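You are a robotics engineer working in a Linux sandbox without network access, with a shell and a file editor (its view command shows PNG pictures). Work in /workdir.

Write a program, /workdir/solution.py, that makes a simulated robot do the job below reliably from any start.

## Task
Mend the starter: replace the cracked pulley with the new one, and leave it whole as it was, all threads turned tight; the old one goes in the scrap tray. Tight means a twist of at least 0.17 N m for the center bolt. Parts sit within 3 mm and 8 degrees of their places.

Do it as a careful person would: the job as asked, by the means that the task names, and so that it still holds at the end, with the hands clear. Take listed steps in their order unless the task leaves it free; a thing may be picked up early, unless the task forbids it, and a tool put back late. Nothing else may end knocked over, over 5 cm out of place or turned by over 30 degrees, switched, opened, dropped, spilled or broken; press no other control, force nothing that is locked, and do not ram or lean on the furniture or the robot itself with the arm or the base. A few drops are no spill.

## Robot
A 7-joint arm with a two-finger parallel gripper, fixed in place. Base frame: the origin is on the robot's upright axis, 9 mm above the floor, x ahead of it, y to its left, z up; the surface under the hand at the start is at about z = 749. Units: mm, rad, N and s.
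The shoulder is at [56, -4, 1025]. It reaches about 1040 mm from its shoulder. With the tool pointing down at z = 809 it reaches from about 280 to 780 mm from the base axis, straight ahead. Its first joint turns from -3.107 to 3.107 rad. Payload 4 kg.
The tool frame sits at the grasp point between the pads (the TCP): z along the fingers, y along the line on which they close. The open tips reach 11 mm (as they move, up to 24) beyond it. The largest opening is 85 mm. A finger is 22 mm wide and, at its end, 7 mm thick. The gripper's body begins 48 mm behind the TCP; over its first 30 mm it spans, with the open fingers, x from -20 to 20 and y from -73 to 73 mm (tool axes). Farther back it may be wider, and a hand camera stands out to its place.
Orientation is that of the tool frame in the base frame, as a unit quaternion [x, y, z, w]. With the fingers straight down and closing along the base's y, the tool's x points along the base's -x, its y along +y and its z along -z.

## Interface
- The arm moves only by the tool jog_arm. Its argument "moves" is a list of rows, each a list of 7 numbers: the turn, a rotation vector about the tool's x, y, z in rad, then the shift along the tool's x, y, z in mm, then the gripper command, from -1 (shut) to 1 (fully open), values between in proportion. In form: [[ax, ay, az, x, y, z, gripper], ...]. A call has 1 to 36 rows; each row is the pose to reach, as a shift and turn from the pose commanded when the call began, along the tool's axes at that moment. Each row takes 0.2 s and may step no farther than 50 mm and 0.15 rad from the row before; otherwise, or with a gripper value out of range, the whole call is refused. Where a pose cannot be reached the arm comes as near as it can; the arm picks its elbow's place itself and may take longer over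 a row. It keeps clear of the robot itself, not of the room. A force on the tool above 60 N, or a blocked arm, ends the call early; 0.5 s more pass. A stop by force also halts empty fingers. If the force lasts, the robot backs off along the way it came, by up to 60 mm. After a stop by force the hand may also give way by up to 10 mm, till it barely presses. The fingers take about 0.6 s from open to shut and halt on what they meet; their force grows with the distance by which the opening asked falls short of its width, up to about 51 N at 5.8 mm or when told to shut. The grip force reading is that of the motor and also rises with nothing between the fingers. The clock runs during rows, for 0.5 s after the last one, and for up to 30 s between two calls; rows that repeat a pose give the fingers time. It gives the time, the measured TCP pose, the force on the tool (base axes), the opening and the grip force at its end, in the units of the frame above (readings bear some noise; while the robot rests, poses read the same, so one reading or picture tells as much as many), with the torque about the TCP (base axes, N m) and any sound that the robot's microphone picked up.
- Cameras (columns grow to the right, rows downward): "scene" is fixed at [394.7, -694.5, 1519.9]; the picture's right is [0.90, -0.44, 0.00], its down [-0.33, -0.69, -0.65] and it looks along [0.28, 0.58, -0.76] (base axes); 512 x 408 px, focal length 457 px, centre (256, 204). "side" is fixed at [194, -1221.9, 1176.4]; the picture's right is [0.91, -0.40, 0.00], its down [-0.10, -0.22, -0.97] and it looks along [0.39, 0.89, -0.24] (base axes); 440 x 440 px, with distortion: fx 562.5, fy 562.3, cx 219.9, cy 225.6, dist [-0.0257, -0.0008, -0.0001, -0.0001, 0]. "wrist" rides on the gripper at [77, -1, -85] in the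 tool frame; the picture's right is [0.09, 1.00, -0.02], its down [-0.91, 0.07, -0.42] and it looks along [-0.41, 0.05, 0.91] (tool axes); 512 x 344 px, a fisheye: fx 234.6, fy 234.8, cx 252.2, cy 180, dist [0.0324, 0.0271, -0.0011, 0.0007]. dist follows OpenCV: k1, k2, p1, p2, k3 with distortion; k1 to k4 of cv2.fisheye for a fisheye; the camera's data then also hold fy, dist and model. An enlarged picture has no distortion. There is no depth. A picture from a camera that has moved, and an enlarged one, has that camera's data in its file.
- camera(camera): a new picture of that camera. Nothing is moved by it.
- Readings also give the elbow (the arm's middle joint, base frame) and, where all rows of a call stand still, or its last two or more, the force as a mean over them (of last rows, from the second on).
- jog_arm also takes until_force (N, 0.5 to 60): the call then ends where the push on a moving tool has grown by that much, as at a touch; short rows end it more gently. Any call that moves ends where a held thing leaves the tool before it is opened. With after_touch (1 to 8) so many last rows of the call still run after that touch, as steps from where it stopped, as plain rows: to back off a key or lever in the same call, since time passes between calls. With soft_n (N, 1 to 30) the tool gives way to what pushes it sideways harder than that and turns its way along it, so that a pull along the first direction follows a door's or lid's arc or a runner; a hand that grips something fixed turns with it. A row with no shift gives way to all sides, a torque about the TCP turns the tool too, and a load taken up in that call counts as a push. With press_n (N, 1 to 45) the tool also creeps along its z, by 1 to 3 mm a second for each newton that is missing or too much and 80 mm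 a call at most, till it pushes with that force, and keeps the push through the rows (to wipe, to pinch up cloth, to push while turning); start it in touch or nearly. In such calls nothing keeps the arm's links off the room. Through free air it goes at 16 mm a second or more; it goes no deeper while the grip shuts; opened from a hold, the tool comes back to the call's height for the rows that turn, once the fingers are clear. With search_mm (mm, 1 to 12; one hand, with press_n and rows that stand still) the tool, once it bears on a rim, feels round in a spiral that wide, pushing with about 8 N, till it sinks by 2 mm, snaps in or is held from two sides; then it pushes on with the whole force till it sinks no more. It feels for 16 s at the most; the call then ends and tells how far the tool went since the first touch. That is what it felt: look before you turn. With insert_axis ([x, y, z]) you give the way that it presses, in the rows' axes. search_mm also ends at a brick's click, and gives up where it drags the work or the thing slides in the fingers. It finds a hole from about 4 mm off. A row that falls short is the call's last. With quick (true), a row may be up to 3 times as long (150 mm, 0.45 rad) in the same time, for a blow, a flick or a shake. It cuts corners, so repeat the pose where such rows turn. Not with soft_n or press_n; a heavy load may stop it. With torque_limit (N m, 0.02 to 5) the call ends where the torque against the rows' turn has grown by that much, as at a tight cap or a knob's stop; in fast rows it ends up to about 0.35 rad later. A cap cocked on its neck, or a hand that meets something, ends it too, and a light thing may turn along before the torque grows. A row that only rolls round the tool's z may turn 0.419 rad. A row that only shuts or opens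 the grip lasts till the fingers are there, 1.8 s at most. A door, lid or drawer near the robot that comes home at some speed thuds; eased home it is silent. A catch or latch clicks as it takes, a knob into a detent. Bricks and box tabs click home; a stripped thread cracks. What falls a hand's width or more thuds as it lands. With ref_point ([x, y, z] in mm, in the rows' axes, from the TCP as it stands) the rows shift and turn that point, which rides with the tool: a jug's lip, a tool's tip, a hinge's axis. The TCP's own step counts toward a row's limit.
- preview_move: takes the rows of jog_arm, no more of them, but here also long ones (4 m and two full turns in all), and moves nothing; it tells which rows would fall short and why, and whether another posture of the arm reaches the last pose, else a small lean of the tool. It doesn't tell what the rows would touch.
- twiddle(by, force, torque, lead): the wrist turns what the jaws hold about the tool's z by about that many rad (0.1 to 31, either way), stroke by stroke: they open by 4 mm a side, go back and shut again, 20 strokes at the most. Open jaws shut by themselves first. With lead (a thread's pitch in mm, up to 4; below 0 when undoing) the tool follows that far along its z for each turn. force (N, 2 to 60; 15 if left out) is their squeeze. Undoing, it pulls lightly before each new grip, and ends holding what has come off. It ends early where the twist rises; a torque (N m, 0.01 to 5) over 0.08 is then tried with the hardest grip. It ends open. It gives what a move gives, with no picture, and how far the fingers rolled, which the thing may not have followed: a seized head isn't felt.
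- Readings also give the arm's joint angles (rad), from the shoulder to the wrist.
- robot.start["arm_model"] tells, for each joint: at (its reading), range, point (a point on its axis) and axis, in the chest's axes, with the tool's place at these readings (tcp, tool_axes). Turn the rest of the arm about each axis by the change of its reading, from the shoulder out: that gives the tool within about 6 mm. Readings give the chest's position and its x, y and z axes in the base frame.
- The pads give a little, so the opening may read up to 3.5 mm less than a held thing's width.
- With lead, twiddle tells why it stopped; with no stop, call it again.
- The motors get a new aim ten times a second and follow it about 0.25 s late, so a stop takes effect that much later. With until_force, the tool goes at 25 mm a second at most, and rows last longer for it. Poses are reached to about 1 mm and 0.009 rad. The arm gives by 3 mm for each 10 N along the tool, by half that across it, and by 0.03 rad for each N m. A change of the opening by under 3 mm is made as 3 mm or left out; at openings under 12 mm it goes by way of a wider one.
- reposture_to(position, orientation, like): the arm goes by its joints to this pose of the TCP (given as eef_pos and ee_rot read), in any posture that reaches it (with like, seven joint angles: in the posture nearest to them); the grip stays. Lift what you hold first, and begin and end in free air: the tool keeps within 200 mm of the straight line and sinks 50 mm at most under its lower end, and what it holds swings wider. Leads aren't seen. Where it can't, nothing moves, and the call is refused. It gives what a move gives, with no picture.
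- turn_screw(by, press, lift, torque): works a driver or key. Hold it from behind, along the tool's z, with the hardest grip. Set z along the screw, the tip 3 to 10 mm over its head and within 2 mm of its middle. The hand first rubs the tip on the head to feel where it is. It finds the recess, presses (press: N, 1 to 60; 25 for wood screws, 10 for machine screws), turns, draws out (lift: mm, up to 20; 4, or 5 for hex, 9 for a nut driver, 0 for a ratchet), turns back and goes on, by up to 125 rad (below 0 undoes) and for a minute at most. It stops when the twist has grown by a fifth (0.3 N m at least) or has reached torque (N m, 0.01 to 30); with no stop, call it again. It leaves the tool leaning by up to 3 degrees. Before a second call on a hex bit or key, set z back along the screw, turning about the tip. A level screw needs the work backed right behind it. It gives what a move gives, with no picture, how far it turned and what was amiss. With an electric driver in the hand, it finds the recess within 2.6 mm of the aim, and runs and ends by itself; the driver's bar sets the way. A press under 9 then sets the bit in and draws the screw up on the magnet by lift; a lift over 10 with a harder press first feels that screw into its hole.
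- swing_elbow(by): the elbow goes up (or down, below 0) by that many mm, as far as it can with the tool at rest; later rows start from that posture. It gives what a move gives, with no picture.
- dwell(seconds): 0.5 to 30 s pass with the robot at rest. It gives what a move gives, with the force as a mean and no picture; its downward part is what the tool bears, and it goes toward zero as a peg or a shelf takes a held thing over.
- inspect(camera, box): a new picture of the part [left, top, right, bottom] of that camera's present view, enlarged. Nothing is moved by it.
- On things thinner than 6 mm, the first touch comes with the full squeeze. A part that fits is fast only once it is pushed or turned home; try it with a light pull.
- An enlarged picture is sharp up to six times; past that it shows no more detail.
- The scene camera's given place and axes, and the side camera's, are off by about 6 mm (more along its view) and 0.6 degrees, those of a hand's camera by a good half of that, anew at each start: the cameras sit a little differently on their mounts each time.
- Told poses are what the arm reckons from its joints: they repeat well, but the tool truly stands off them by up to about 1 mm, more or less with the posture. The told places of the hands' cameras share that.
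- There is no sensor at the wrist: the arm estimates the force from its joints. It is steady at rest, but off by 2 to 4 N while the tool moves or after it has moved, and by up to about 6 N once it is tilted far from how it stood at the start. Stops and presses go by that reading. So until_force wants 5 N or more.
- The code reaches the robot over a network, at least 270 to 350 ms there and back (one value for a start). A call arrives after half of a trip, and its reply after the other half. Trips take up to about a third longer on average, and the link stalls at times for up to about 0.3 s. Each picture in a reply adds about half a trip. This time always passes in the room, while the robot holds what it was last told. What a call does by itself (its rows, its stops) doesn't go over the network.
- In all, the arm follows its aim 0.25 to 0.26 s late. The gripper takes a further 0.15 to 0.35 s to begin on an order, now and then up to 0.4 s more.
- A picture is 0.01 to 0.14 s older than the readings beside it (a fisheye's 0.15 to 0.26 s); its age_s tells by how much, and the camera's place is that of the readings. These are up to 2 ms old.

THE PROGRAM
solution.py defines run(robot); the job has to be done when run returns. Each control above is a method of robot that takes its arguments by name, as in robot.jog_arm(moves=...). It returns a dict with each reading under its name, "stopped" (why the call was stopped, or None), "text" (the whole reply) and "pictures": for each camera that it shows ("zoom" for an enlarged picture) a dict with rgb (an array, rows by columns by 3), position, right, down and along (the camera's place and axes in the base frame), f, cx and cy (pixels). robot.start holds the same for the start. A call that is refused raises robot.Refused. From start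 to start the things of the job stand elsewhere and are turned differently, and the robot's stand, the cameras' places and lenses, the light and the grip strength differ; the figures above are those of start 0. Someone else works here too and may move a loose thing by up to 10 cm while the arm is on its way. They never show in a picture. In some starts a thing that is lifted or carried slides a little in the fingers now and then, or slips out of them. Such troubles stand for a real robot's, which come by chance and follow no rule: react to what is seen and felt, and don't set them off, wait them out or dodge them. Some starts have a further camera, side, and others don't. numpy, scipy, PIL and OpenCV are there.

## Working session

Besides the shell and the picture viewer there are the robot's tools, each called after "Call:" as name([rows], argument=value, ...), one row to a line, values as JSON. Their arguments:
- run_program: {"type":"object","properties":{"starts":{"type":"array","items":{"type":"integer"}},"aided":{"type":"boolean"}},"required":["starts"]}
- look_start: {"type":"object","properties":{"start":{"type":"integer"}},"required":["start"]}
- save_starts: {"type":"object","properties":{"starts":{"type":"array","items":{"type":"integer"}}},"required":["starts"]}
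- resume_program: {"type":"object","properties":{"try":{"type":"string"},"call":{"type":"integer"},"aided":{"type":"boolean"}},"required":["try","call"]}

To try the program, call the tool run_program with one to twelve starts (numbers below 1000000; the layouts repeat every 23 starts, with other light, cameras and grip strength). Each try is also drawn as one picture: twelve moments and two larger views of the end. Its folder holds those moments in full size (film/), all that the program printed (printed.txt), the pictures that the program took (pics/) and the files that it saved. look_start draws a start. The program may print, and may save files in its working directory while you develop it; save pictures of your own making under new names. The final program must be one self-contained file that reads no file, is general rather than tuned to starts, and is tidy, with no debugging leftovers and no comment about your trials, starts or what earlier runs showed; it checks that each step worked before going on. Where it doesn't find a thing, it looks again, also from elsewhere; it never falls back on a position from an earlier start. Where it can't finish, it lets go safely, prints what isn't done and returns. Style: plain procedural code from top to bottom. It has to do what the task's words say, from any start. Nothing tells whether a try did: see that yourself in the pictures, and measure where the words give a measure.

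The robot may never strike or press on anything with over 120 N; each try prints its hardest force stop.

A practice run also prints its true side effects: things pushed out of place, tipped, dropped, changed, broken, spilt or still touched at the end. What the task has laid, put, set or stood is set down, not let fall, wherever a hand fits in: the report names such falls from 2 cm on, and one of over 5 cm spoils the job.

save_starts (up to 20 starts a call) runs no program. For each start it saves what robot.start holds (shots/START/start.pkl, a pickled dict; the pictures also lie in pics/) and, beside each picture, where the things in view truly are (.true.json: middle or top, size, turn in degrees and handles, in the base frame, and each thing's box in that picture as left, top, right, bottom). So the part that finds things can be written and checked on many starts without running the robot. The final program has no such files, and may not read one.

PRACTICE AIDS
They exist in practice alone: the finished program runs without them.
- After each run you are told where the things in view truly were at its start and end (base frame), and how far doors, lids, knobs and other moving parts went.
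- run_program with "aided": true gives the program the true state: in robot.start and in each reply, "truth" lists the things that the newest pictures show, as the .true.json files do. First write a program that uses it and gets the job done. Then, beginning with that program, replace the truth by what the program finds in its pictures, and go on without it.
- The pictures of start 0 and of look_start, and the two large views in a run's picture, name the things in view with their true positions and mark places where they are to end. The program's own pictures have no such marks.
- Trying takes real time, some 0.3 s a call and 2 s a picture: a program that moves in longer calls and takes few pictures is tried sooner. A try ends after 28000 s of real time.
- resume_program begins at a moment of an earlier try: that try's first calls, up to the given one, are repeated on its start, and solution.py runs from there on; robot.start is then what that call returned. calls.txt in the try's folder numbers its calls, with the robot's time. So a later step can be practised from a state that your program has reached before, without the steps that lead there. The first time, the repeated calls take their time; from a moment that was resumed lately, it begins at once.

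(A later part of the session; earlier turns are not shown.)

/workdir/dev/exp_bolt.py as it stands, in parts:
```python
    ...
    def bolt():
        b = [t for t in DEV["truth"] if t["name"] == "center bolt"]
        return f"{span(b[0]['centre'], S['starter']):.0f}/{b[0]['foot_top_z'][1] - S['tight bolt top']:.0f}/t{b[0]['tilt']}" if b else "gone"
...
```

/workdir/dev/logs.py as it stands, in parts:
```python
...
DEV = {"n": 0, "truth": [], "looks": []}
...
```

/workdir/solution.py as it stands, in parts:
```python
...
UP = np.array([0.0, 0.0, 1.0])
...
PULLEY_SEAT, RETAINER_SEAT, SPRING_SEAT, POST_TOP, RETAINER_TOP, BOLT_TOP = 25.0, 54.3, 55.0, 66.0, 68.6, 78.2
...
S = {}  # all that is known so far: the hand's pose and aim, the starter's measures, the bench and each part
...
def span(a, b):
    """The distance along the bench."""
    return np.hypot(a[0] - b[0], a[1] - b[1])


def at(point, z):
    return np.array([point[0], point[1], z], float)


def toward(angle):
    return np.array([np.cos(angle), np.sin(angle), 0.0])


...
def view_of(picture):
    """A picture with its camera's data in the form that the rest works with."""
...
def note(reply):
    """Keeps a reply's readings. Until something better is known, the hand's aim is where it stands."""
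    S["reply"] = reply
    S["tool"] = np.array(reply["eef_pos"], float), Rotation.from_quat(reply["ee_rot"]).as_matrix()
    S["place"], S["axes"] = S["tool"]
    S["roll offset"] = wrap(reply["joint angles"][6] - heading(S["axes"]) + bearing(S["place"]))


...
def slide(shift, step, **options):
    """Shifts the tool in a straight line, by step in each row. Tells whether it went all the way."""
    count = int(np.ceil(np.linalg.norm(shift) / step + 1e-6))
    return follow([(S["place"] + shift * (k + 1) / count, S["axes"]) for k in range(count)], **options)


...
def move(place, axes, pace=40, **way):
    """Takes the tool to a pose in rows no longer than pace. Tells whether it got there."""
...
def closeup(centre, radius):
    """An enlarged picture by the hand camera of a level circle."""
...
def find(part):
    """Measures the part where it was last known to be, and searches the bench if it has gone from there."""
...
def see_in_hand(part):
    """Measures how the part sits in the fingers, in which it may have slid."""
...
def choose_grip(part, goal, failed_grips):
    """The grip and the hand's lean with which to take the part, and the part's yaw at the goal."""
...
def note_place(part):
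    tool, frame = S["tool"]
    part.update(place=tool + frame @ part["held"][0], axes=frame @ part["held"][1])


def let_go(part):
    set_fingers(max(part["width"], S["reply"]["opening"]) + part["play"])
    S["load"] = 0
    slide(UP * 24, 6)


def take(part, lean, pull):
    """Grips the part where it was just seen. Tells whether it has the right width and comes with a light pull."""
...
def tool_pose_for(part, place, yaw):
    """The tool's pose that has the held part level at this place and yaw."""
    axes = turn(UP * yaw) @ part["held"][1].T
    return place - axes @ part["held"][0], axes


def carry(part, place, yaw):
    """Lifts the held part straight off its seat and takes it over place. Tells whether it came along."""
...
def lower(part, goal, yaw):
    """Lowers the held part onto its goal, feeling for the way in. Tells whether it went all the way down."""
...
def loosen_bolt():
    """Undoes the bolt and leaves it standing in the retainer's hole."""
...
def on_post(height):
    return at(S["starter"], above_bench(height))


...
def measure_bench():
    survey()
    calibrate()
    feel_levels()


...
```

View /workdir/dev/tray1029b.png

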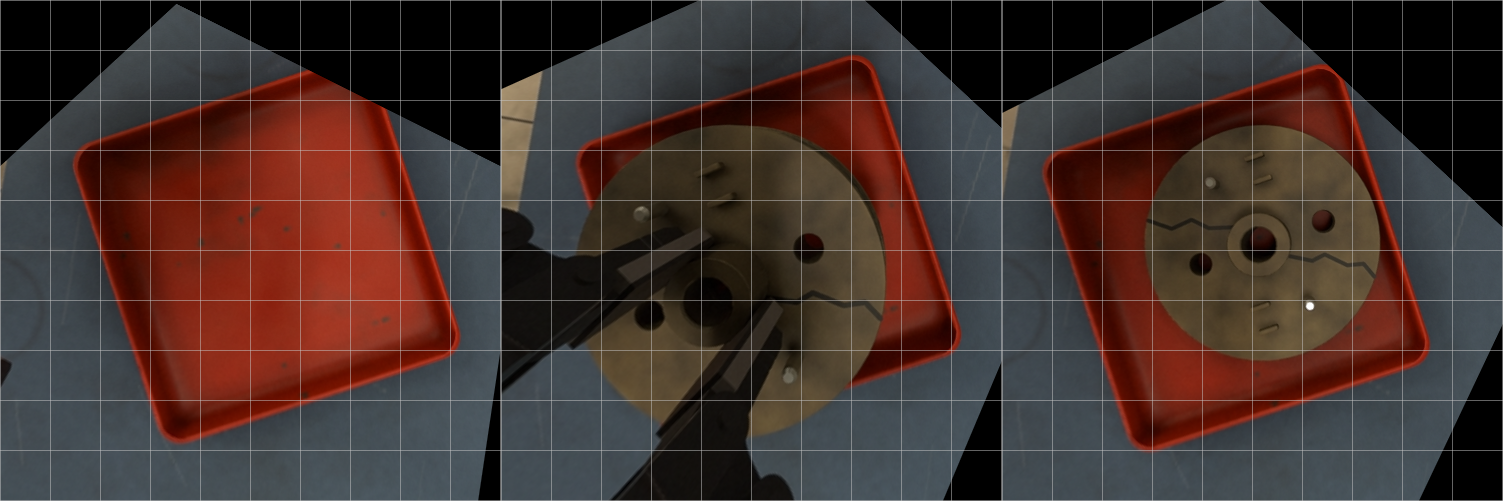

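```bash
cd /workdir && tail -42 runs/029_start1025/calls.txt | cut -c1-100 | paste - - -; cat runs/029_start1025/printed.txt; ls runs/029_start1025/pics | grep png | tail -8 | xargs; cat dev/exp_bolt.py; cat dev/build.sh dev/final.sh; for r in 1025 115 146; do echo == $r; grep -i "exp" runs/032_start$r/printed.txt | cut -c1-220 | head -30; done
```

```text
282 823.8 s jog_arm	283 825.3 s jog_arm	284 827.1 s jog_arm
285 829.8 s jog_arm	286 834.8 s jog_arm	287 836.9 s jog_arm
288 837.2 s inspect	289 839.0 s jog_arm	290 843.8 s jog_arm
291 845.3 s jog_arm	292 847.1 s jog_arm	293 848.6 s jog_arm
294 850.1 s jog_arm	295 851.5 s jog_arm	296 851.9 s inspect
297 855.0 s jog_arm	298 856.4 s jog_arm	299 856.8 s inspect
300 858.5 s jog_arm	301 860.0 s jog_arm	302 861.4 s jog_arm
303 863.9 s jog_arm	304 866.0 s jog_arm	305 867.9 s jog_arm
306 870.5 s jog_arm	307 874.6 s jog_arm	308 874.9 s inspect
309 876.7 s jog_arm	310 881.2 s jog_arm	311 882.6 s jog_arm
312 884.5 s jog_arm	313 886.0 s jog_arm	314 887.4 s jog_arm
315 888.9 s jog_arm	316 889.2 s inspect	317 891.0 s jog_arm
318 892.6 s jog_arm	319 894.1 s jog_arm	320 898.3 s jog_arm
321 900.1 s jog_arm	322 901.6 s jog_arm	323 904.8 s jog_arm
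Stopped, because the center bolt is not in its hole. Not done: tightening the center bolt; laying the cracked pulley in the scrap tray
297_zoom.png 308_zoom.png 312_zoom.png 322_zoom.png 331_zoom.png 334_zoom.png 343_zoom.png 352_zoom.png


def run(robot):
    S.update({"robot": robot, "opening": 85.0, "load": 0, "height": 1.0, "camera error": np.zeros(6), "spots taken": []})
    note(robot.start)
    lens = view_of(robot.start["pictures"]["wrist"])
    S["lens"] = dict(lens, eye=(lens["eye"] - S["place"]) @ S["axes"], axes=S["axes"].T @ lens["axes"])
    measure_bench(); loosen_bolt()
    part = S["retainer"]; rng = np.random.default_rng(2)
    def bolt():
        b = [t for t in DEV["truth"] if t["name"] == "center bolt"]
        return f"{span(b[0]['centre'], S['starter']):.0f}/{b[0]['foot_top_z'][1] - S['tight bolt top']:.0f}/t{b[0]['tilt']}" if b else "gone"
    for off in (0, 0.7, 0.7, 1.2, 1.2, 1.2, 1.6, 1.6, 1.6, 2, 2, 2, 2.5, 2.5, 2.5, 3, 3, 3, 4, 4):
        find(part); before = bolt()
        if before == "gone" or float(before.split("/")[0]) > 8: print("LOST", before); break
        goal = {"place": on_post(RETAINER_SEAT) + off * toward(rng.uniform(0, 6.3)), "yaw": 0.0, "depth": (POST_TOP - RETAINER_SEAT) * S["height"] + 2, "tray": None}
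        grip, lean, yaw = choose_grip(part, goal, [])
        part.update(grip)
        if not take(part, lean, 12): print("stuck"); loosen_bolt(); continue
        carry(part, goal["place"], yaw); see_in_hand(part); held = bolt()
        t0 = S["reply"]["time_s"]; ok = lower(part, goal, yaw); dt = S["reply"]["time_s"] - t0; f = S["reply"]["ft_force"]
        closeup(part["place"] + UP * 20, 35); low = bolt()
        if not ok:
            goal["place"] = on_post(RETAINER_SEAT); deliver(part, goal, yaw)
        let_go(part)
        print(off, "rest", before, "held", held, "low", low, ok, f"{dt:.0f}s", f)
#!/bin/bash
cd /workdir && cat src/*.py dev/logs.py > solution.py && python3 -c "import ast;ast.parse(open('solution.py').read())" && wc -l solution.py
#!/bin/bash
cd /workdir && cat src/*.py | grep -vE '^\s*(log|log_fit|log_view|log_reply|log_map|log_room)\(' > solution.py && python3 -c "import ast;ast.parse(open('solution.py').read())" && wc -l solution.py && awk 'length>120{print FILENAME": "FNR": "length}' solution.py; grep -nE '\blog(_[a-z]+)?\(' solution.py | grep -v 'np.log'
== 1025
== 115
== 146
```

```bash
cd /workdir && for r in 1025 115 146; do echo == $r; grep -E "rest |LOST|stuck" runs/032_start$r/printed.txt | cut -c1-110 | head -22; done; cat dev/logs.py | head -70
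```

```text
== 1025
0 rest 1/9/t0 held 1/21/t0 low 1/9/t0 True 7s [-1.1, 0.7, 1.1]
0.7 rest 1/9/t0 held 1/22/t1 low 1/9/t0 True 7s [-1.9, -1.2, 1.1]
0.7 rest 1/9/t0 held 2/21/t0 low 1/9/t0 True 7s [-0.8, 0.9, 0.9]
1.2 rest 1/9/t0 held 1/21/t0 low 1/9/t0 True 7s [-1.0, -0.1, -0.4]
1.2 rest 1/9/t0 held 3/21/t1 low 1/9/t0 True 7s [-0.3, 0.4, 0.9]
1.2 rest 1/9/t0 held 2/21/t0 low 1/9/t0 True 7s [0.1, 0.2, 1.5]
1.6 rest 1/9/t0 held 1/21/t0 low 1/9/t0 True 6s [-0.4, 0.2, 0.6]
1.6 rest 1/9/t0 held 2/22/t0 low 1/9/t0 True 7s [-0.8, 1.2, 1.3]
1.6 rest 1/9/t0 held 1/22/t0 low 1/9/t0 True 7s [-0.8, -0.9, -0.2]
2 rest 1/9/t0 held 4/21/t0 low 5/13/t16 True 7s [-0.1, 0.1, -1.1]
2 rest 5/13/t18 held 3/21/t3 low 2/11/t6 True 7s [-1.9, -0.7, -0.2]
2 rest 2/11/t6 held 1/23/t3 low 1/9/t0 True 9s [-2.7, 0.0, 6.2]
2.5 rest 1/9/t0 held 2/21/t0 low 1/9/t0 True 7s [2.3, -1.9, 1.3]
2.5 rest 1/9/t0 held 4/21/t1 low 1/9/t0 True 7s [1.5, 0.1, 0.6]
2.5 rest 1/9/t0 held 2/21/t0 low 4/13/t22 True 7s [0.4, -0.3, -0.3]
3 rest 5/14/t25 held 4/21/t1 low 5/13/t17 True 6s [-0.3, -1.4, 1.5]
3 rest 5/13/t19 held 3/21/t2 low 9/13/t58 True 26s [-2.1, 0.7, 6.8]
LOST 9/13/t57
== 115
0 rest 0/8/t0 held 1/22/t0 low 4/12/t23 True 6s [-0.4, -1.4, -0.6]
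0.7 rest 4/12/t23 held 1/20/t0 low 0/8/t0 True 7s [-0.3, -0.5, -0.5]
0.7 rest 0/8/t0 held 1/22/t1 low 0/8/t0 True 7s [-0.7, -0.9, 0.0]
1.2 rest 0/8/t0 held 1/21/t1 low 0/8/t0 True 6s [-1.4, 0.1, 0.5]
1.2 rest 0/8/t0 held 1/21/t1 low 0/8/t0 True 32s [-0.9, 0.6, 1.7]
1.2 rest 0/8/t0 held 0/22/t0 low 0/8/t0 True 7s [-1.2, -2.1, 0.6]
1.6 rest 0/8/t0 held 2/21/t0 low 0/8/t0 True 6s [-0.9, -2.0, 1.4]
1.6 rest 0/8/t0 held 1/21/t1 low 0/8/t0 True 6s [-2.1, -0.2, -1.2]
1.6 rest 0/8/t0 held 2/20/t0 low 0/8/t0 True 7s [0.3, -0.9, 1.3]
2 rest 0/8/t0 held 2/22/t0 low 0/8/t0 True 6s [0.3, -0.3, 1.8]
2 rest 0/8/t0 held 1/21/t0 low 0/8/t0 True 6s [-0.4, -0.1, 2.1]
2 rest 0/8/t0 held 3/21/t1 low 0/8/t0 True 9s [-5.0, -1.4, 5.8]
2.5 rest 0/8/t0 held 3/22/t0 low 0/8/t0 True 43s [-2.7, 3.0, 10.2]
2.5 rest 0/8/t0 held 2/23/t0 low 0/8/t0 True 7s [1.2, 1.4, -0.3]
2.5 rest 0/8/t0 held 2/21/t0 low 0/8/t0 True 6s [-0.7, 0.0, 2.3]
3 rest 0/8/t0 held 2/20/t0 low 0/8/t0 True 9s [-0.7, 2.4, 5.8]
3 rest 0/8/t0 held 3/21/t0 low 5/13/t58 True 7s [1.0, -0.1, 1.3]
3 rest 5/13/t57 held 8/33/t57 low 8/14/t57 True 9s [-1.6, -1.7, 4.6]
LOST 10/13/t62
== 146
0 rest 1/8/t0 held 0/19/t0 low 0/8/t0 True 6s [-1.8, 0.1, 0.5]
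0.7 rest 0/8/t0 held 1/19/t0 low 0/8/t0 True 6s [-0.8, 1.0, 0.8]
0.7 rest 0/8/t0 held 0/19/t0 low 0/8/t0 True 6s [-0.9, 0.4, 1.2]
1.2 rest 0/8/t0 held 1/18/t0 low 0/8/t0 True 7s [-2.9, 0.9, 0.0]
1.2 rest 0/8/t0 held 1/20/t0 low 0/8/t0 True 6s [-1.5, 1.2, 0.8]
1.2 rest 0/8/t0 held 1/19/t0 low 0/8/t0 True 6s [-0.9, 0.1, 1.1]
1.6 rest 0/8/t0 held 3/19/t1 low 283/-47/t105 False 30s [-0.7, 3.3, 7.6]
LOST 283/-47/t105


import pickle
np.set_printoptions(precision=2, suppress=True, linewidth=200)
DEV = {"n": 0, "truth": [], "looks": []}
def log(*a):
    print(S.get('reply', {}).get('time_s'), *[round(float(x), 3) if isinstance(x, (float, np.floating)) else np.array(x) if isinstance(x, tuple) else x for x in a], file=open('log.txt', 'a'))
def log_reply(reply):
    ex = [l[:150] for l in reply['text'].split('\n') if not l.startswith(('chest', 'elbow', 'joint', 'time_s', 'eef_pos', 'ee_rot', 'ft_force', 'torque', 'opening', 'grip_force', 'mean force')) and 'as much as was asked' not in l]
    if ex and reply['time_s']: log('  note', ex, reply['eef_pos'], reply['opening'])
def log_map(heights, tall):
    im = cv2.applyColorMap(np.clip(heights * 0.85, 0, 255).astype(np.uint8), cv2.COLORMAP_TURBO)
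    im[tall & ~ndimage.binary_erosion(tall)] = 255
    cv2.imwrite('map.png', im)
def log_view(reply, view):
    DEV["n"] += 1; DEV["truth"] = reply.get("truth", []); moved()
NAMES = {"retainer": "pawl retainer", "spring": "friction spring", "first pawl": "starter pawl", "second pawl": "starter pawl", "old pulley": "cracked pulley", "new pulley": "new pulley", "tray": "scrap tray"}
def log_fit(kind, view, part, place, axes, support, args):
    ts = [t for t in DEV["truth"] if t["name"] == NAMES.get(part["name"]) and "centre" in t]
    extra = []
    if ts:
        t = min(ts, key=lambda t: span(t["centre"], place))
        extra = ['err', place - at(t["centre"], t["foot_top_z"][0]), round(float(np.degrees(wrap(heading(axes) - np.radians(t["yaw"]), part["period"]))), 1) if part["period"] else '', 'tilt', t["tilt"]]
    log('#%d' % (DEV["n"] - 1), kind, part["name"] + ('' if part["upright"] else '-side' if part["period"] == np.pi else '-back'), place, round(float(np.degrees(heading(axes))), 1), round(float(np.degrees(np.arccos(min(1, axes[2, 2])))), 1), 'sup', round(float(support), 2), *extra)
    with open('looks.pkl', 'ab') as f:
        pickle.dump(dict(n=DEV["n"] - 1, kind=kind, name=part["name"], form=[i for i, f in enumerate(part["shapes"]) if f["face"] is part["face"]][0], astray=part["astray"], place=place, axes=axes, support=support, args=args, size=S["size"], height=S["height"], truth=DEV["truth"], starter=S["starter"],
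                         view={k: view[k] for k in ("eye", "axes", "f", "c", "dist", "model", "hand", "load")}), f)
def log_room(poses):
    if "grid" in S:
        c = min([clearance(*p) for p in poses if p[0][2] < above_bench(260)] + [99])
        if c < 8 and S["reply"]["time_s"] > DEV.get("room", 0) + 25: DEV["room"] = S["reply"]["time_s"]; log("ROOM", round(c))
def moved():
    seen = DEV.setdefault("others", {})
    for t in DEV["truth"]:
        if "centre" in t and t["name"] not in (*NAMES.values(), "center bolt", "cover bolt"):
            if span(seen.setdefault(t["name"], t["centre"]), t["centre"]) > 1.5: log("MOVED", round(span(seen[t["name"]], t["centre"])), t["name"]); seen[t["name"]] = t["centre"]
```

```bash
cd /workdir && python3 - <<'E'
from PIL import Image
ims=[Image.open(f'runs/029_start1025/pics/{n}_zoom.png').convert('RGB') for n in (331,334,343,352)]
W=Image.new('RGB',(1600,400))
for i,im in enumerate(ims):
    im.thumbnail((400,400)); W.paste(im,(i*400,0))
W.save('dev/b1025.png')
E
```

```text
(no output)
```

View /workdir/dev/b1025.png

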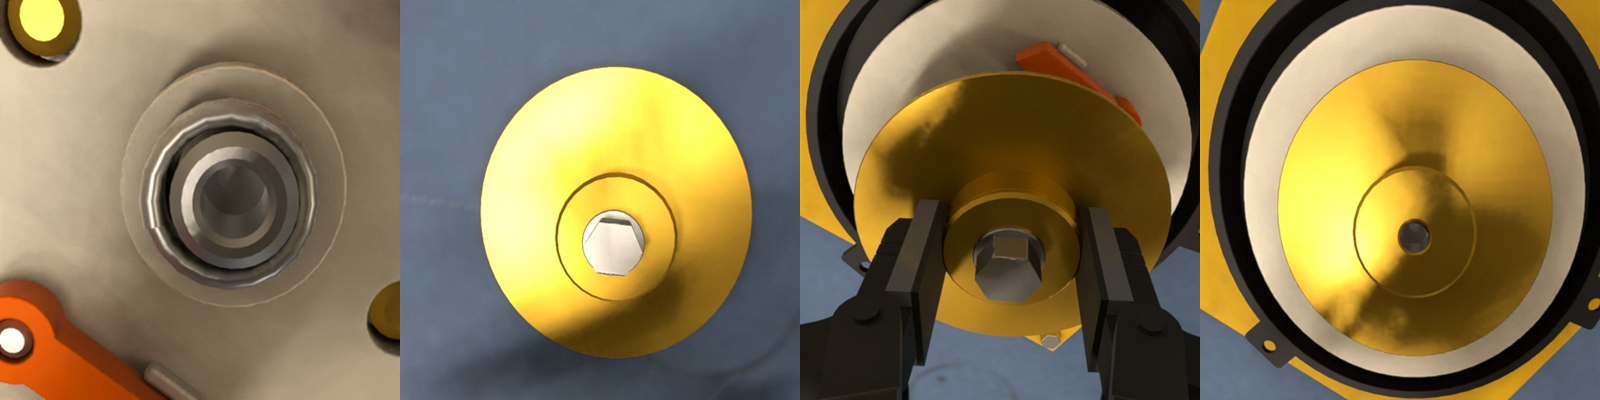

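```bash
cd /workdir && cp -r src dev/src_029 2>/dev/null; cat > dev/exp_bolt2.py <<'E'


def run(robot):
    S.update({"robot": robot, "opening": 85.0, "load": 0, "height": 1.0, "camera error": np.zeros(6), "spots taken": []})
    note(robot.start)
    lens = view_of(robot.start["pictures"]["wrist"])
    S["lens"] = dict(lens, eye=(lens["eye"] - S["place"]) @ S["axes"], axes=S["axes"].T @ lens["axes"])
    measure_bench(); loosen_bolt()
    part = S["retainer"]; rng = np.random.default_rng(int(S["starter"][0] * 10))
    def truth(name):
        b = [t for t in DEV["truth"] if t["name"] == name]
        return b[0] if b else None
    def shot(kind, **more):
        note_place(part)
        view = closeup(part["place"] + UP * 24 * S["height"], 20)
        with open("bolt.pkl", "ab") as f:
            pickle.dump(dict(kind=kind, view=view, place=part["place"].copy(), axes=part["axes"].copy(), bolt=truth("center bolt"), ret=truth("pawl retainer"),
                             size=S["size"], height=S["height"], starter=S["starter"].copy(), tight=S["tight bolt top"], force=S["reply"]["ft_force"], **more), f)
        return truth("center bolt"), truth("pawl retainer")
    for offs in ((3, 0), (2.5, 1), (2, 1), (3, 1.5), (2.5, 1.5), (2, 2), (3.5, 0.5), (2.5, 2)):
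        find(part)
        b = truth("center bolt")
        if not b or span(b["centre"], S["starter"]) > 8: print("LOST"); break
        goal = {"place": on_post(RETAINER_SEAT), "yaw": rng.uniform(0, 6.3), "depth": (POST_TOP - RETAINER_SEAT) * S["height"] + 2, "tray": None}
        grip, lean, yaw = choose_grip(part, goal, [])
        part.update(grip)
        if not take(part, lean, 12): loosen_bolt(); continue
        for off in (*offs, 0, 0, 0):
            aim = off * toward(rng.uniform(0, 6.3))
            goal["place"] = on_post(RETAINER_SEAT) + aim
            if not carry(part, goal["place"], yaw): break
            see_in_hand(part)
            place, axes = tool_pose_for(part, goal["place"], yaw)
            move(at(place, min(S["place"][2], place[2] + goal["depth"] + 7)), axes, pace=10)
            b0, r0 = shot("before", aim=aim)
            slide(place + UP * 8.5 * S["height"] - S["place"], 1.5, until_force=6)
            b1, r1 = shot("mid", aim=aim)
            lift = b1["foot_top_z"][1] - r1["foot_top_z"][1] - b0["foot_top_z"][1] + r0["foot_top_z"][1]
            if lift < 1.6 and b1["tilt"] < 8 and off <= offs[1]:
                t0 = S["reply"]["time_s"]; ok = lower(part, goal, yaw)
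                shot("low", aim=aim, ok=ok, dt=S["reply"]["time_s"] - t0)
                if ok: break
        let_go(part)
E
dev/build.sh && cat dev/exp_bolt2.py >> solution.py
```

```text
1424 solution.py
```

Call:
run_program(starts=[155,156,157,158,159,160,161,162,163,1025], aided=true)

```text
start 155: the program ran to its end; ended at 509 s after 147 calls; force stops 1, the hardest at 60 N; side effects: none; picture: runs/033_start155/film.png
truly, at the start (base frame, mm): new pulley middle [735.0, 136.0, 693.0], turned 136.0 degrees; starter pawl middle [727.0, -230.0, 725.0], turned -80.0 degrees; starter pawl middle [710.0, -160.0, 725.0], turned 100.0 degrees; pawl retainer middle [718.0, -195.0, 740.0], turned -80.0 degrees; center bolt middle [718.0, -195.0, 744.0], turned -80.0 degrees; cracked pulley middle [718.0, -195.0, 718.0], turned -80.0 degrees; scrap tray top [474.0, -330.0, 682.0], turned -108.0 degrees; scrap tray middle [474.0, -330.0, 689.0], turned -108.0 degrees
truly, at the end (base frame, mm): new pulley middle [735.0, 136.0, 693.0], turned 136.0 degrees; starter pawl middle [727.0, -230.0, 725.0], turned -80.0 degrees; friction spring middle [717.0, -195.0, 739.0], turned -81.0 degrees; pawl retainer middle [713.0, -194.0, 740.0], turned 134.0 degrees; center bolt middle [741.0, -132.0, 714.0], turned -57.0 degrees; cracked pulley middle [718.0, -195.0, 718.0], turned -80.0 degrees; scrap tray top [474.0, -330.0, 682.0], turned -108.0 degrees; leaflet middle [1000.0, -222.0, 803.0], turned -88.0 degrees; scrap tray middle [474.0, -330.0, 689.0], turned -108.0 degrees
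LOST

start 156: the program ran to its end; ended at 531 s after 163 calls; force stops 0; side effects: none; picture: runs/033_start156/film.png
truly, at the start (base frame, mm): new pulley middle [532.0, -497.0, 770.0], turned -175.0 degrees; starter pawl middle [599.0, -277.0, 801.0], turned 76.0 degrees; pawl retainer middle [593.0, -311.0, 815.0], turned -104.0 degrees; center bolt middle [593.0, -311.0, 819.0], turned -104.0 degrees; cracked pulley middle [593.0, -311.0, 794.0], turned -104.0 degrees; scrap tray top [656.0, 14.0, 760.0], turned -116.0 degrees; chain lube can middle [340.0, -324.0, 840.0], turned 7.0 degrees
truly, at the end (base frame, mm): new pulley middle [532.0, -497.0, 770.0], turned -175.0 degrees; starter pawl middle [588.0, -345.0, 801.0], turned -102.0 degrees; starter pawl middle [598.0, -277.0, 801.0], turned 78.0 degrees; friction spring middle [593.0, -311.0, 814.0], turned -72.0 degrees; pawl retainer middle [588.0, -310.0, 815.0], turned 34.0 degrees; center bolt middle [467.0, -193.0, 763.0], turned -18.0 degrees; cracked pulley middle [593.0, -311.0, 794.0], turned -103.0 degrees; scrap tray top [656.0, 14.0, 760.0], turned -116.0 degrees; chain lube can middle [340.0, -324.0, 840.0], turned 7.0 degrees; leaflet middle [861.0, -452.0, 883.0], turned -110.0 degrees; scrap tray middle [656.0, 14.0, 766.0], turned -116.0 degrees
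LOST

start 157: the program crashed; ended at 715 s after 254 calls; force stops 0; side effects: none; picture: runs/033_start157/film.png
truly, at the start (base frame, mm): new pulley middle [679.0, -387.0, 764.0], turned -180.0 degrees; starter pawl middle [671.0, -258.0, 795.0], turned -84.0 degrees; pawl retainer middle [665.0, -223.0, 809.0], turned -84.0 degrees; center bolt middle [665.0, -223.0, 814.0], turned -84.0 degrees; cracked pulley middle [665.0, -223.0, 788.0], turned -84.0 degrees; scrap tray top [580.0, 5.0, 753.0], turned -109.0 degrees; paint can middle [399.0, -251.0, 825.0], turned 0.0 degrees
truly, at the end (base frame, mm): new pulley middle [679.0, -387.0, 764.0], turned -180.0 degrees; starter pawl middle [671.0, -258.0, 795.0], turned -85.0 degrees; starter pawl middle [659.0, -189.0, 795.0], turned 96.0 degrees; friction spring middle [665.0, -223.0, 808.0], turned -84.0 degrees; pawl retainer middle [774.0, -117.0, 770.0], turned 100.0 degrees; center bolt middle [736.0, -291.0, 765.0], turned 137.0 degrees; cracked pulley middle [665.0, -223.0, 788.0], turned -85.0 degrees; scrap tray top [580.0, 5.0, 753.0], turned -109.0 degrees; spark plug middle [509.0, 412.0, 796.0], turned -84.0 degrees; cover gasket middle [637.0, 356.0, 762.0], turned -84.0 degrees; cover bolt middle [504.0, 457.0, 771.0], turned -84.0 degrees; scrap tray middle [580.0, 5.0, 760.0], turned -109.0 degrees; cover bolt middle [499.0, 502.0, 771.0], turned -84.0 degrees; valve cover middle [593.0, 502.0, 785.0], turned -104.0 degrees
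Traceback (most recent call last):
  File "solution.py", line 1445, in run
    find(part)
    ~~~~^^^^^^
  File "solution.py", line 836, in find
    raise RuntimeError(f"the {part['name']} is nowhere to be seen")
RuntimeError: the retainer is nowhere to be seen

start 158: the program ran to its end; ended at 717 s after 315 calls; force stops 0; side effects: none; picture: runs/033_start158/film.png
truly, at the start (base frame, mm): new pulley middle [272.0, -670.0, 818.0], turned -154.0 degrees; starter pawl middle [386.0, -567.0, 848.0], turned -148.0 degrees; starter pawl middle [447.0, -521.0, 848.0], turned 32.0 degrees; pawl retainer middle [417.0, -544.0, 863.0], turned -148.0 degrees; center bolt middle [417.0, -544.0, 867.0], turned -148.0 degrees; cracked pulley middle [417.0, -544.0, 842.0], turned -148.0 degrees; scrap tray top [615.0, -353.0, 807.0], turned -168.0 degrees
truly, at the end (base frame, mm): new pulley middle [272.0, -670.0, 818.0], turned -154.0 degrees; starter pawl middle [387.0, -567.0, 848.0], turned -148.0 degrees; starter pawl middle [447.0, -521.0, 848.0], turned 32.0 degrees; friction spring middle [417.0, -543.0, 862.0], turned -145.0 degrees; pawl retainer middle [417.0, -543.0, 863.0], turned -125.0 degrees; center bolt middle [397.0, -477.0, 838.0], turned -113.0 degrees; cracked pulley middle [417.0, -544.0, 842.0], turned -147.0 degrees; scrap tray top [615.0, -353.0, 807.0], turned -168.0 degrees; scrap tray middle [615.0, -353.0, 814.0], turned -168.0 degrees; leaflet middle [553.0, -875.0, 940.0], turned -149.0 degrees

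start 159: the program ran to its end; ended at 736 s after 310 calls; force stops 0; side effects: the hand isn't clear of rc bolt; picture: runs/033_start159/film.png
truly, at the start (base frame, mm): new pulley middle [643.0, -349.0, 752.0], turned 37.0 degrees; starter pawl middle [690.0, -202.0, 785.0], turned -81.0 degrees; starter pawl middle [673.0, -129.0, 785.0], turned 99.0 degrees; pawl retainer middle [682.0, -165.0, 801.0], turned -81.0 degrees; center bolt middle [682.0, -165.0, 805.0], turned -81.0 degrees; cracked pulley middle [682.0, -165.0, 778.0], turned -81.0 degrees; scrap tray top [676.0, 228.0, 741.0], turned -82.0 degrees; mineral spirits bottle middle [492.0, -66.0, 856.0], turned 54.0 degrees
truly, at the end (base frame, mm): new pulley middle [643.0, -349.0, 752.0], turned 37.0 degrees; starter pawl middle [690.0, -202.0, 785.0], turned -81.0 degrees; starter pawl middle [673.0, -129.0, 785.0], turned 99.0 degrees; pawl retainer middle [682.0, -165.0, 801.0], turned 145.0 degrees; center bolt middle [682.0, -165.0, 812.0], turned 25.0 degrees; cracked pulley middle [682.0, -166.0, 778.0], turned -81.0 degrees; scrap tray top [676.0, 228.0, 741.0], turned -82.0 degrees; mineral spirits bottle middle [492.0, -66.0, 856.0], turned 54.0 degrees; leaflet middle [959.0, -166.0, 865.0], turned -89.0 degrees; scrap tray middle [676.0, 228.0, 748.0], turned -82.0 degrees

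start 160: the program ran to its end; ended at 781 s after 319 calls; force stops 0; side effects: the hand isn't clear of rc bolt; picture: runs/033_start160/film.png
truly, at the start (base frame, mm): new pulley middle [587.0, 110.0, 756.0], turned -10.0 degrees; starter pawl middle [657.0, -206.0, 784.0], turned -88.0 degrees; starter pawl middle [650.0, -143.0, 784.0], turned 92.0 degrees; pawl retainer middle [654.0, -175.0, 798.0], turned -88.0 degrees; center bolt middle [654.0, -175.0, 801.0], turned -88.0 degrees; cracked pulley middle [654.0, -175.0, 778.0], turned -88.0 degrees; scrap tray top [615.0, -427.0, 747.0], turned -68.0 degrees; scrap tray middle [615.0, -427.0, 753.0], turned -68.0 degrees
truly, at the end (base frame, mm): new pulley middle [587.0, 110.0, 756.0], turned -10.0 degrees; starter pawl middle [657.0, -206.0, 784.0], turned -88.0 degrees; starter pawl middle [650.0, -143.0, 784.0], turned 92.0 degrees; pawl retainer middle [653.0, -175.0, 798.0], turned -148.0 degrees; center bolt middle [654.0, -175.0, 808.0], turned -57.0 degrees; cracked pulley middle [653.0, -175.0, 778.0], turned -88.0 degrees; scrap tray top [615.0, -427.0, 747.0], turned -68.0 degrees; leaflet middle [878.0, -169.0, 868.0], turned -100.0 degrees; scrap tray middle [615.0, -427.0, 753.0], turned -68.0 degrees; chain lube can middle [946.0, 166.0, 826.0], turned 4.0 degrees

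start 161: the program ran to its end; ended at 764 s after 319 calls; force stops 0; side effects: the hand isn't clear of rc bolt; picture: runs/033_start161/film.png
truly, at the start (base frame, mm): new pulley middle [638.0, -400.0, 764.0], turned 13.0 degrees; starter pawl middle [666.0, -261.0, 795.0], turned -93.0 degrees; pawl retainer middle [665.0, -225.0, 810.0], turned -93.0 degrees; center bolt middle [665.0, -225.0, 814.0], turned -93.0 degrees; cracked pulley middle [665.0, -225.0, 789.0], turned -93.0 degrees; scrap tray top [683.0, 38.0, 753.0], turned -73.0 degrees; paint can middle [411.0, -184.0, 826.0], turned 20.0 degrees; brake fluid bottle middle [410.0, 58.0, 859.0], turned -39.0 degrees; scrap tray middle [683.0, 38.0, 760.0], turned -73.0 degrees
truly, at the end (base frame, mm): new pulley middle [638.0, -400.0, 764.0], turned 13.0 degrees; starter pawl middle [667.0, -261.0, 795.0], turned -93.0 degrees; pawl retainer middle [667.0, -220.0, 810.0], turned -37.0 degrees; center bolt middle [678.0, -224.0, 830.0], turned -44.0 degrees; cracked pulley middle [666.0, -225.0, 789.0], turned -93.0 degrees; scrap tray top [683.0, 38.0, 753.0], turned -73.0 degrees; paint can middle [411.0, -184.0, 826.0], turned 20.0 degrees; scrap tray middle [683.0, 38.0, 760.0], turned -73.0 degrees; leaflet middle [993.0, -156.0, 878.0], turned -90.0 degrees; brake fluid bottle middle [410.0, 58.0, 859.0], turned -39.0 degrees

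start 162: the program ran to its end; ended at 706 s after 297 calls; force stops 0; side effects: the hand isn't clear of rc retainer; picture: runs/033_start162/film.png
truly, at the start (base frame, mm): new pulley middle [566.0, -95.0, 725.0], turned -33.0 degrees; starter pawl middle [778.0, -40.0, 754.0], turned -77.0 degrees; pawl retainer middle [768.0, -9.0, 768.0], turned -77.0 degrees; center bolt middle [768.0, -9.0, 772.0], turned -77.0 degrees; cracked pulley middle [768.0, -9.0, 748.0], turned -77.0 degrees; scrap tray top [649.0, 221.0, 715.0], turned -60.0 degrees; brake fluid bottle middle [420.0, 53.0, 821.0], turned 40.0 degrees; paint can middle [358.0, 398.0, 788.0], turned -45.0 degrees; scrap tray middle [649.0, 221.0, 722.0], turned -60.0 degrees
truly, at the end (base frame, mm): new pulley middle [566.0, -95.0, 725.0], turned -33.0 degrees; starter pawl middle [778.0, -40.0, 754.0], turned -78.0 degrees; pawl retainer middle [768.0, -8.0, 768.0], turned -55.0 degrees; center bolt middle [768.0, -9.0, 778.0], turned -150.0 degrees; cracked pulley middle [768.0, -9.0, 748.0], turned -78.0 degrees; scrap tray top [649.0, 221.0, 715.0], turned -60.0 degrees; leaflet middle [1025.0, -36.0, 840.0], turned -83.0 degrees; scrap tray middle [649.0, 221.0, 722.0], turned -60.0 degrees; brake fluid bottle middle [420.0, 53.0, 821.0], turned 40.0 degrees

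start 163: the program ran to its end; ended at 753 s after 301 calls; force stops 0; side effects: the hand isn't clear of rc bolt; picture: runs/033_start163/film.png
truly, at the start (base frame, mm): new pulley middle [624.0, -391.0, 773.0], turned 9.0 degrees; starter pawl middle [706.0, -231.0, 806.0], turned -82.0 degrees; starter pawl middle [690.0, -158.0, 806.0], turned 98.0 degrees; pawl retainer middle [698.0, -195.0, 822.0], turned -82.0 degrees; center bolt middle [698.0, -195.0, 826.0], turned -82.0 degrees; cracked pulley middle [698.0, -195.0, 799.0], turned -82.0 degrees; scrap tray top [719.0, 98.0, 762.0], turned -75.0 degrees; brake fluid bottle middle [493.0, -68.0, 867.0], turned 141.0 degrees; scrap tray middle [719.0, 98.0, 769.0], turned -75.0 degrees; spark plug middle [511.0, 439.0, 803.0], turned -82.0 degrees; cover gasket middle [654.0, 388.0, 770.0], turned -82.0 degrees; cover bolt middle [505.0, 483.0, 778.0], turned -82.0 degrees
truly, at the end (base frame, mm): new pulley middle [624.0, -391.0, 773.0], turned 9.0 degrees; starter pawl middle [706.0, -231.0, 806.0], turned -82.0 degrees; pawl retainer middle [698.0, -195.0, 822.0], turned 55.0 degrees; center bolt middle [698.0, -195.0, 834.0], turned 16.0 degrees; cracked pulley middle [698.0, -195.0, 799.0], turned -82.0 degrees; scrap tray top [719.0, 98.0, 762.0], turned -75.0 degrees; brake fluid bottle middle [493.0, -68.0, 867.0], turned 141.0 degrees; leaflet middle [976.0, -240.0, 886.0], turned -76.0 degrees; chain lube can middle [405.0, -282.0, 842.0], turned -123.0 degrees; scrap tray middle [719.0, 98.0, 769.0], turned -75.0 degrees; spray can middle [967.0, 125.0, 853.0], turned -77.0 degrees

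start 1025: the program ran to its end; ended at 603 s after 201 calls; force stops 1, the hardest at 60 N; side effects: none; picture: runs/033_start1025/film.png
truly, at the start (base frame, mm): new pulley middle [680.0, -254.0, 794.0], turned 158.0 degrees; starter pawl middle [744.0, -116.0, 826.0], turned -79.0 degrees; starter pawl middle [724.0, -45.0, 826.0], turned 101.0 degrees; pawl retainer middle [734.0, -80.0, 841.0], turned -79.0 degrees; center bolt middle [734.0, -80.0, 845.0], turned -79.0 degrees; cracked pulley middle [734.0, -80.0, 819.0], turned -79.0 degrees; scrap tray top [699.0, 298.0, 783.0], turned -53.0 degrees; spray bottle middle [424.0, 141.0, 922.0], turned -168.0 degrees
truly, at the end (base frame, mm): new pulley middle [680.0, -254.0, 794.0], turned 158.0 degrees; starter pawl middle [744.0, -116.0, 826.0], turned -79.0 degrees; starter pawl middle [725.0, -45.0, 826.0], turned 101.0 degrees; pawl retainer middle [739.0, -80.0, 841.0], turned -60.0 degrees; center bolt middle [350.0, 752.0, 786.0], turned 142.0 degrees; cracked pulley middle [734.0, -80.0, 819.0], turned -79.0 degrees; scrap tray top [699.0, 298.0, 783.0], turned -53.0 degrees; leaflet middle [999.0, -148.0, 920.0], turned -94.0 degrees; spray bottle middle [424.0, 141.0, 922.0], turned -168.0 degrees; scrap tray middle [699.0, 298.0, 790.0], turned -53.0 degrees
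LOST
```

```bash
cd /workdir && dev/final.sh; md5sum solution.py; cat > dev/bolt_tab.py <<'E'
import pickle, sys, glob, numpy as np
def load(p):
    out=[]
    with open(p,'rb') as f:
        while True:
            try: out.append(pickle.load(f))
            except EOFError: return out
if __name__=='__main__':
  for d in sorted(glob.glob(f'runs/{sys.argv[1]}_start*')):
    R=load(d+'/bolt.pkl'); s=''
    for r in R:
        b,t=r['bolt'],r['ret']
        if b and t: st=f"{b['foot_top_z'][1]-t['foot_top_z'][1]:.0f}t{b['tilt']}" + (f"@{np.hypot(*np.subtract(b['centre'],t['centre'])[:2]):.0f}" if np.hypot(*np.subtract(b['centre'],t['centre'])[:2])>6 else '')
        else: st='gone'
        if r['kind']=='before': s+=f" | {np.linalg.norm(r['aim']):.1f}: " + ('' if b and t and b['tilt']<4 and '@' not in st else st+' ')
        elif r['kind']=='mid': s+=st
        else: s+=f" >{st}" + (f" {r['dt']:.0f}s" if r['dt']>6 else '')
        if '@' in st or st=='gone': break
    print(d[-4:],s)
E
python3 dev/bolt_tab.py 033; for r in 155 1025 156; do grep -v " see \| hand " runs/033_start$r/log.txt | tail -7 | cut -c1-230; echo; done
```

```text
1363 solution.py
aafa065b6c0db0f6740206004a7a6b35  solution.py
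1025  | 3.0: 11t0 | 0.0: 10t0 >18t0 | 2.5: 20t29 | 1.0: 10t0 >18t0 | 2.0: -62t90@656
t155  | 3.0: 18t20 | 0.0: 9t1 >17t0 | 2.5: 12t7 | 1.0: 10t2 >-20t18@66 36s
t156  | 3.0: 15t4 | 0.0: 9t0 >16t0 | 2.5: 12t6 | 1.0: 9t0 >18t6 | 2.0: -70t70@148
t157  | 3.0: 18t26 | 0.0: 10t0 >16t0 | 2.5: 18t29 | 1.0: 17t30 | 0.0: 9t0 >15t0 | 2.0: 17t27 | 1.0: 10t0 >16t0 | 3.0: 12t8 | 1.5: 9t0 >17t6 | 2.5: 8t0 | 1.5: -2t56@30
t158  | 3.0: 15t2 | 0.0: 9t0 >16t0 7s | 2.5: 18t28 | 1.0: 8t0 >15t0 | 2.0: 18t26 | 1.0: 9t0 >16t0 | 3.0: 16t8 | 1.5: 9t0 >16t0 | 2.5: 8t0 | 1.5: 8t0 >15t0 | 2.0: 9t0 >16t0 | 3.5: 20t30 | 0.5: 9t0 >16t0 | 2.5: -25t18@66
t159  | 3.0: 17t16 | 0.0: 10t0 >17t0 | 2.5: 13t8 | 1.0: 10t1 >17t0 | 2.0: 11t3 | 1.0: 10t0 >16t0 | 3.0: 11t5 | 1.5: 10t0 >16t0 | 2.5: 18t22 | 1.5: 10t0 >16t0 | 2.0: 11t4 >16t0 6s | 3.5: 17t10 | 0.5: 11t0 >17t0 | 2.5: 12t6 | 2.0: 12t5 | 0.0: 10t0 >17t0
t160  | 3.0: 14t4 | 0.0: 9t0 >15t0 | 2.5: 8t0 | 1.0: 9t0 >15t0 | 2.0: 8t0 | 1.0: 8t0 >14t0 | 3.0: 14t1 | 1.5: 9t0 >15t0 | 2.5: 13t8 | 1.5: 9t0 >15t0 | 2.0: 14t6 | 2.0: 9t0 >15t0 | 3.5: 15t8 | 0.5: 9t0 >15t0 | 2.5: 9t0 | 2.0: 9t0 >17t6
t161  | 3.0: 15t3 | 0.0: 10t0 >17t0 | 2.5: 12t7 | 1.0: 8t0 >15t0 32s | 2.0: 10t0 | 1.0: 10t0 >17t0 | 3.0: 9t0 | 1.5: 9t0 >16t0 | 2.5: 10t0 | 1.5: 9t1 >17t0 | 2.0: 10t0 >17t0 | 3.5: 13t10 | 0.5: 9t0 >17t0 | 2.5: 10t0 | 2.0: 22t176@13
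t162  | 3.0: 16t28 | 0.0: 9t0 >15t0 | 2.5: 17t27 | 1.0: 10t0 >15t0 | 2.0: 12t9 | 1.0: 8t0 >15t0 | 3.0: 17t26 | 1.5: 9t0 >15t0 | 2.5: 9t0 | 1.5: 10t3 >15t0 | 3.5: 15t31 | 0.5: 7t2 >14t0 | 2.5: 16t16 | 2.0: 10t4 >15t0
t163  | 3.0: 17t11 | 0.0: 9t1 >18t0 | 2.5: 16t14 | 1.0: 10t0 >18t0 | 2.0: 10t0 | 1.0: 9t0 >18t0 | 3.0: 17t10 | 1.5: 9t0 >17t0 | 2.5: 17t15 | 1.5: 11t0 >19t0 | 2.0: 10t0 >19t0 | 3.5: 15t0 | 0.5: 10t0 >18t0 | 2.5: 10t0 | 2.0: 10t0 >18t0
492.9   note ['stops so far: 1, the hardest at 60 N'] [663.1, -203.0, 813.6] 85.1
492.9 SEARCH retainer
496.2   note ['stops so far: 1, the hardest at 60 N'] [665.6, -171.1, 814.9] 85.1
502.8   note ['stops so far: 1, the hardest at 60 N'] [671.0, -158.1, 805.0] 85.1
504.3   note ['stops so far: 1, the hardest at 60 N'] [671.8, -157.5, 795.7] 85.1
508.4   note ['stops so far: 1, the hardest at 60 N'] [704.5, -187.4, 795.7] 85.1
508.4 #26 stereo retainer [ 712.25 -194.49  732.12] -170.4 4.3 sup 0.83 err [-0.75 -0.49  4.12]  tilt 4

586.6   note ['stops so far: 1, the hardest at 60 N'] [680.3, -84.6, 903.2] 85.2
586.6 SEARCH retainer
589.9   note ['stops so far: 1, the hardest at 60 N'] [686.9, -52.4, 917.4] 85.2
596.7   note ['stops so far: 1, the hardest at 60 N'] [685.3, -70.5, 905.5] 85.2
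598.2   note ['stops so far: 1, the hardest at 60 N'] [685.2, -70.8, 899.0] 85.2
602.5   note ['stops so far: 1, the hardest at 60 N'] [729.8, -77.8, 898.5] 85.2
602.5 #42 stereo retainer [739.44 -79.31 833.56] 31.6 3.6 sup 0.99 err [0.44 0.69 3.56]  tilt 4

471.2 lowered [ 0.5  -0.5   0.43] [0.6, -1.5, -0.6]
479.6 grip 0.483 [0.   0.   3.74] 5.89 True 108.949 0 0.24
489.3 took retainer 35.3 35.272 [-0.09 -0.38  0.08]
496.8 #23 held retainer [ 594.38 -311.42  829.36] 13.9 0.5 sup 1.0 err [-0.62 -1.42  2.36]  tilt 2
496.8 shift [-0.04  0.73 -0.45] [-0.06 -0.26 -0.  ]
514.4 SEARCH retainer
530.2 #30 stereo retainer [ 588.02 -310.23  808.09] 13.5 4.8 sup 0.64 err [ 0.02 -0.23  4.09]  tilt 4
```

```bash
cd /workdir && cat > dev/bolt_dev.py <<'E'
import sys, glob, numpy as np
sys.path.insert(0,'dev'); sys.path.insert(0,'.')
from bolt_tab import load
import matplotlib; matplotlib.use('Agg'); import matplotlib.pyplot as plt
E
python3 -c "import matplotlib" 2>&1; python3 - <<'E'
import sys, glob, numpy as np
sys.path.insert(0,'dev')
from bolt_tab import load
np.set_printoptions(precision=2,suppress=True,linewidth=200)
rows=[]
for d in sorted(glob.glob('runs/033_start*')):
    R=load(d+'/bolt.pkl'); dv=[]; db=[]; out=[]
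    for i,r in enumerate(R):
        if r['kind']!='mid': continue
        b,t=r['bolt'],r['ret']; p=R[i-1]
        if not p['bolt'] or np.hypot(*np.subtract(p['bolt']['centre'],p['ret']['centre'])[:2])>4: break
        far=not b or np.hypot(*np.subtract(b['centre'],t['centre'])[:2])>8
        lift=0 if far else b['foot_top_z'][1]-t['foot_top_z'][1]-p['bolt']['foot_top_z'][1]+p['ret']['foot_top_z'][1]
        o='X' if far else 'm' if lift>3 else 'l' if b['tilt']>2 else '.'
        hub=lambda r:(r['place']+r['axes'][:,2]*10-r['starter'])[:2]
        u=(r['starter']-[60,0,0])[:2]; u/=np.linalg.norm(u); M=np.array([u,[-u[1],u[0]]])
        if not far and np.linalg.norm(r['aim'])<1.2 or o=='m': dv.append(M@(hub(r)-r['aim'][:2])); db.append(M@(hub(p)-r['aim'][:2]))
        rows.append((np.linalg.norm(hub(p if far else r)),np.linalg.norm(r['aim']),o))
        out.append(f"{o}({(M@hub(p if far else r))[0]:.1f},{(M@hub(p if far else r))[1]:.1f})")
    print(d[-4:],'before',np.mean(db,0),np.std(db,0),'mid',np.mean(dv,0),np.std(dv,0)); print('    ',' '.join(out))
for key in (0,1):
    rows.sort(key=lambda r:r[key])
    for lo in np.arange(-0.25,4,0.5): print(f'{lo+.25:.1f}',''.join(r[2] for r in rows if lo<=r[key]<lo+.5),end=' | ')
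    print()
E
```

```text
Traceback (most recent call last):
  File "<string>", line 1, in <module>
    import matplotlib
ModuleNotFoundError: No module named 'matplotlib'
1025 before [0.01 0.03] [0.55 0.06] mid [-0.11 -0.12] [0.29 0.21]
     .(0.8,0.4) .(-0.4,0.2) m(2.7,0.3) .(0.7,0.2) X(-1.3,1.9)
t155 before [-0.1  -0.27] [0.09 0.22] mid [0.04 0.19] [0.15 0.07]
     m(1.7,-2.4) .(0.0,0.1) l(-0.5,2.5) .(-0.8,-0.5)
t156 before [-0.    0.01] [0.25 0.36] mid [-0.5   0.07] [0.23 0.27]
     m(0.8,3.1) .(-0.5,-0.3) l(-1.8,-0.3) .(0.2,0.1) X(1.4,1.9)
t157 before [-0.07  0.19] [0.4  0.25] mid [0.06 0.26] [0.23 0.25]
     m(-2.9,-0.3) .(-0.0,0.2) m(-1.7,-1.5) m(0.7,1.1) .(-0.3,0.0) m(2.0,-0.5) .(0.9,-0.5) l(2.6,-0.6) .(0.0,-2.3) .(1.2,-1.0) X(0.6,1.3)
t158 before [-0.14 -0.01] [0.17 0.36] mid [-0.2   0.02] [0.36 0.17]
     m(-2.7,1.9) .(-0.8,-0.2) m(2.6,-0.6) .(0.2,0.5) m(1.2,0.7) .(-1.0,0.1) m(-2.5,2.0) .(-0.3,-0.1) .(-0.4,0.7) .(0.6,0.6) .(0.6,-1.4) m(-0.2,-3.3) .(0.4,-0.2) X(-1.9,0.3)
t159 before [-0.03  0.1 ] [0.28 0.3 ] mid [0.01 0.15] [0.28 0.22]
     m(1.6,-2.4) .(-0.1,0.4) l(1.0,2.3) .(-1.3,0.4) l(-1.6,1.5) .(0.3,-0.5) l(0.0,2.5) .(-0.9,-1.0) m(-0.5,2.2) .(0.5,-1.5) l(2.2,0.1) m(3.2,-2.2) .(0.5,0.5) l(1.6,-2.2) l(-1.8,-0.8) .(0.4,0.1)
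t160 before [0.11 0.11] [0.28 0.39] mid [0.06 0.02] [0.29 0.27]
     m(1.4,2.7) .(-0.1,0.2) .(-1.5,-1.6) .(-0.0,0.6) .(0.2,-0.8) .(-0.2,-0.1) m(-2.7,-0.6) .(0.6,1.1) m(-1.2,1.6) .(-0.9,-0.5) m(-1.7,-1.5) .(-0.2,0.3) m(-2.5,2.7) .(-0.9,-0.2) .(-0.3,-0.5) .(1.1,0.5)
t161 before [-0.1  -0.07] [0.14 0.11] mid [-0.26 -0.02] [0.1  0.25]
     m(-1.3,2.5) .(-0.3,0.3) l(-2.3,1.0) .(0.5,0.5) .(0.6,0.4) .(-1.2,-0.2) .(1.2,-1.3) .(0.3,0.2) .(0.9,-0.1) .(1.0,-1.3) .(0.0,-1.1) l(-2.9,-1.9) .(-0.9,0.2) .(0.4,-1.4) X(-1.1,-1.3)
t162 before [0.03 0.09] [0.25 0.29] mid [ 0.09 -0.03] [0.35 0.32]
     m(-2.3,2.2) .(-0.6,-0.6) m(-1.4,-2.2) .(-0.3,0.0) l(1.2,1.2) .(-0.8,0.8) m(-2.5,1.0) .(-1.0,-1.0) .(1.1,0.4) l(-1.0,-0.3) m(1.9,3.0) .(-0.0,-0.1) m(2.2,1.3) l(-1.8,1.0)
t163 before [ 0.11 -0.23] [0.28 0.28] mid [-0.13  0.08] [0.38 0.35]
     m(2.9,0.3) .(-0.5,0.9) m(2.7,0.4) .(-0.4,-0.7) .(0.8,-1.0) .(0.9,-1.0) m(3.1,0.5) .(-0.6,0.1) m(2.0,1.0) .(-0.5,-1.5) .(-1.0,0.1) m(-0.7,3.5) .(0.2,-0.7) .(-1.6,0.6) .(0.1,-0.8)
0.0 ...... | 0.5 ..................... | 1.0 ................l....... | 1.5 ..m...m.X.....lX. | 2.0 .lXmlml.lmlm | 2.5 mX.mXlllmlmmlmlmm | 3.0 mmmmmmmmmmm | 3.5 mmlmmm | 4.0 m | 
0.0 ............ | 0.5 ...... | 1.0 ...............m. | 1.5 ......X......l | 2.0 ....m.Xl....llmllmXX | 2.5 m.......lXm.mmmllmlmmlm | 3.0 .lmmmm.lmmmmmmmmm | 3.5 lmmmmm | 4.0  | 
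```

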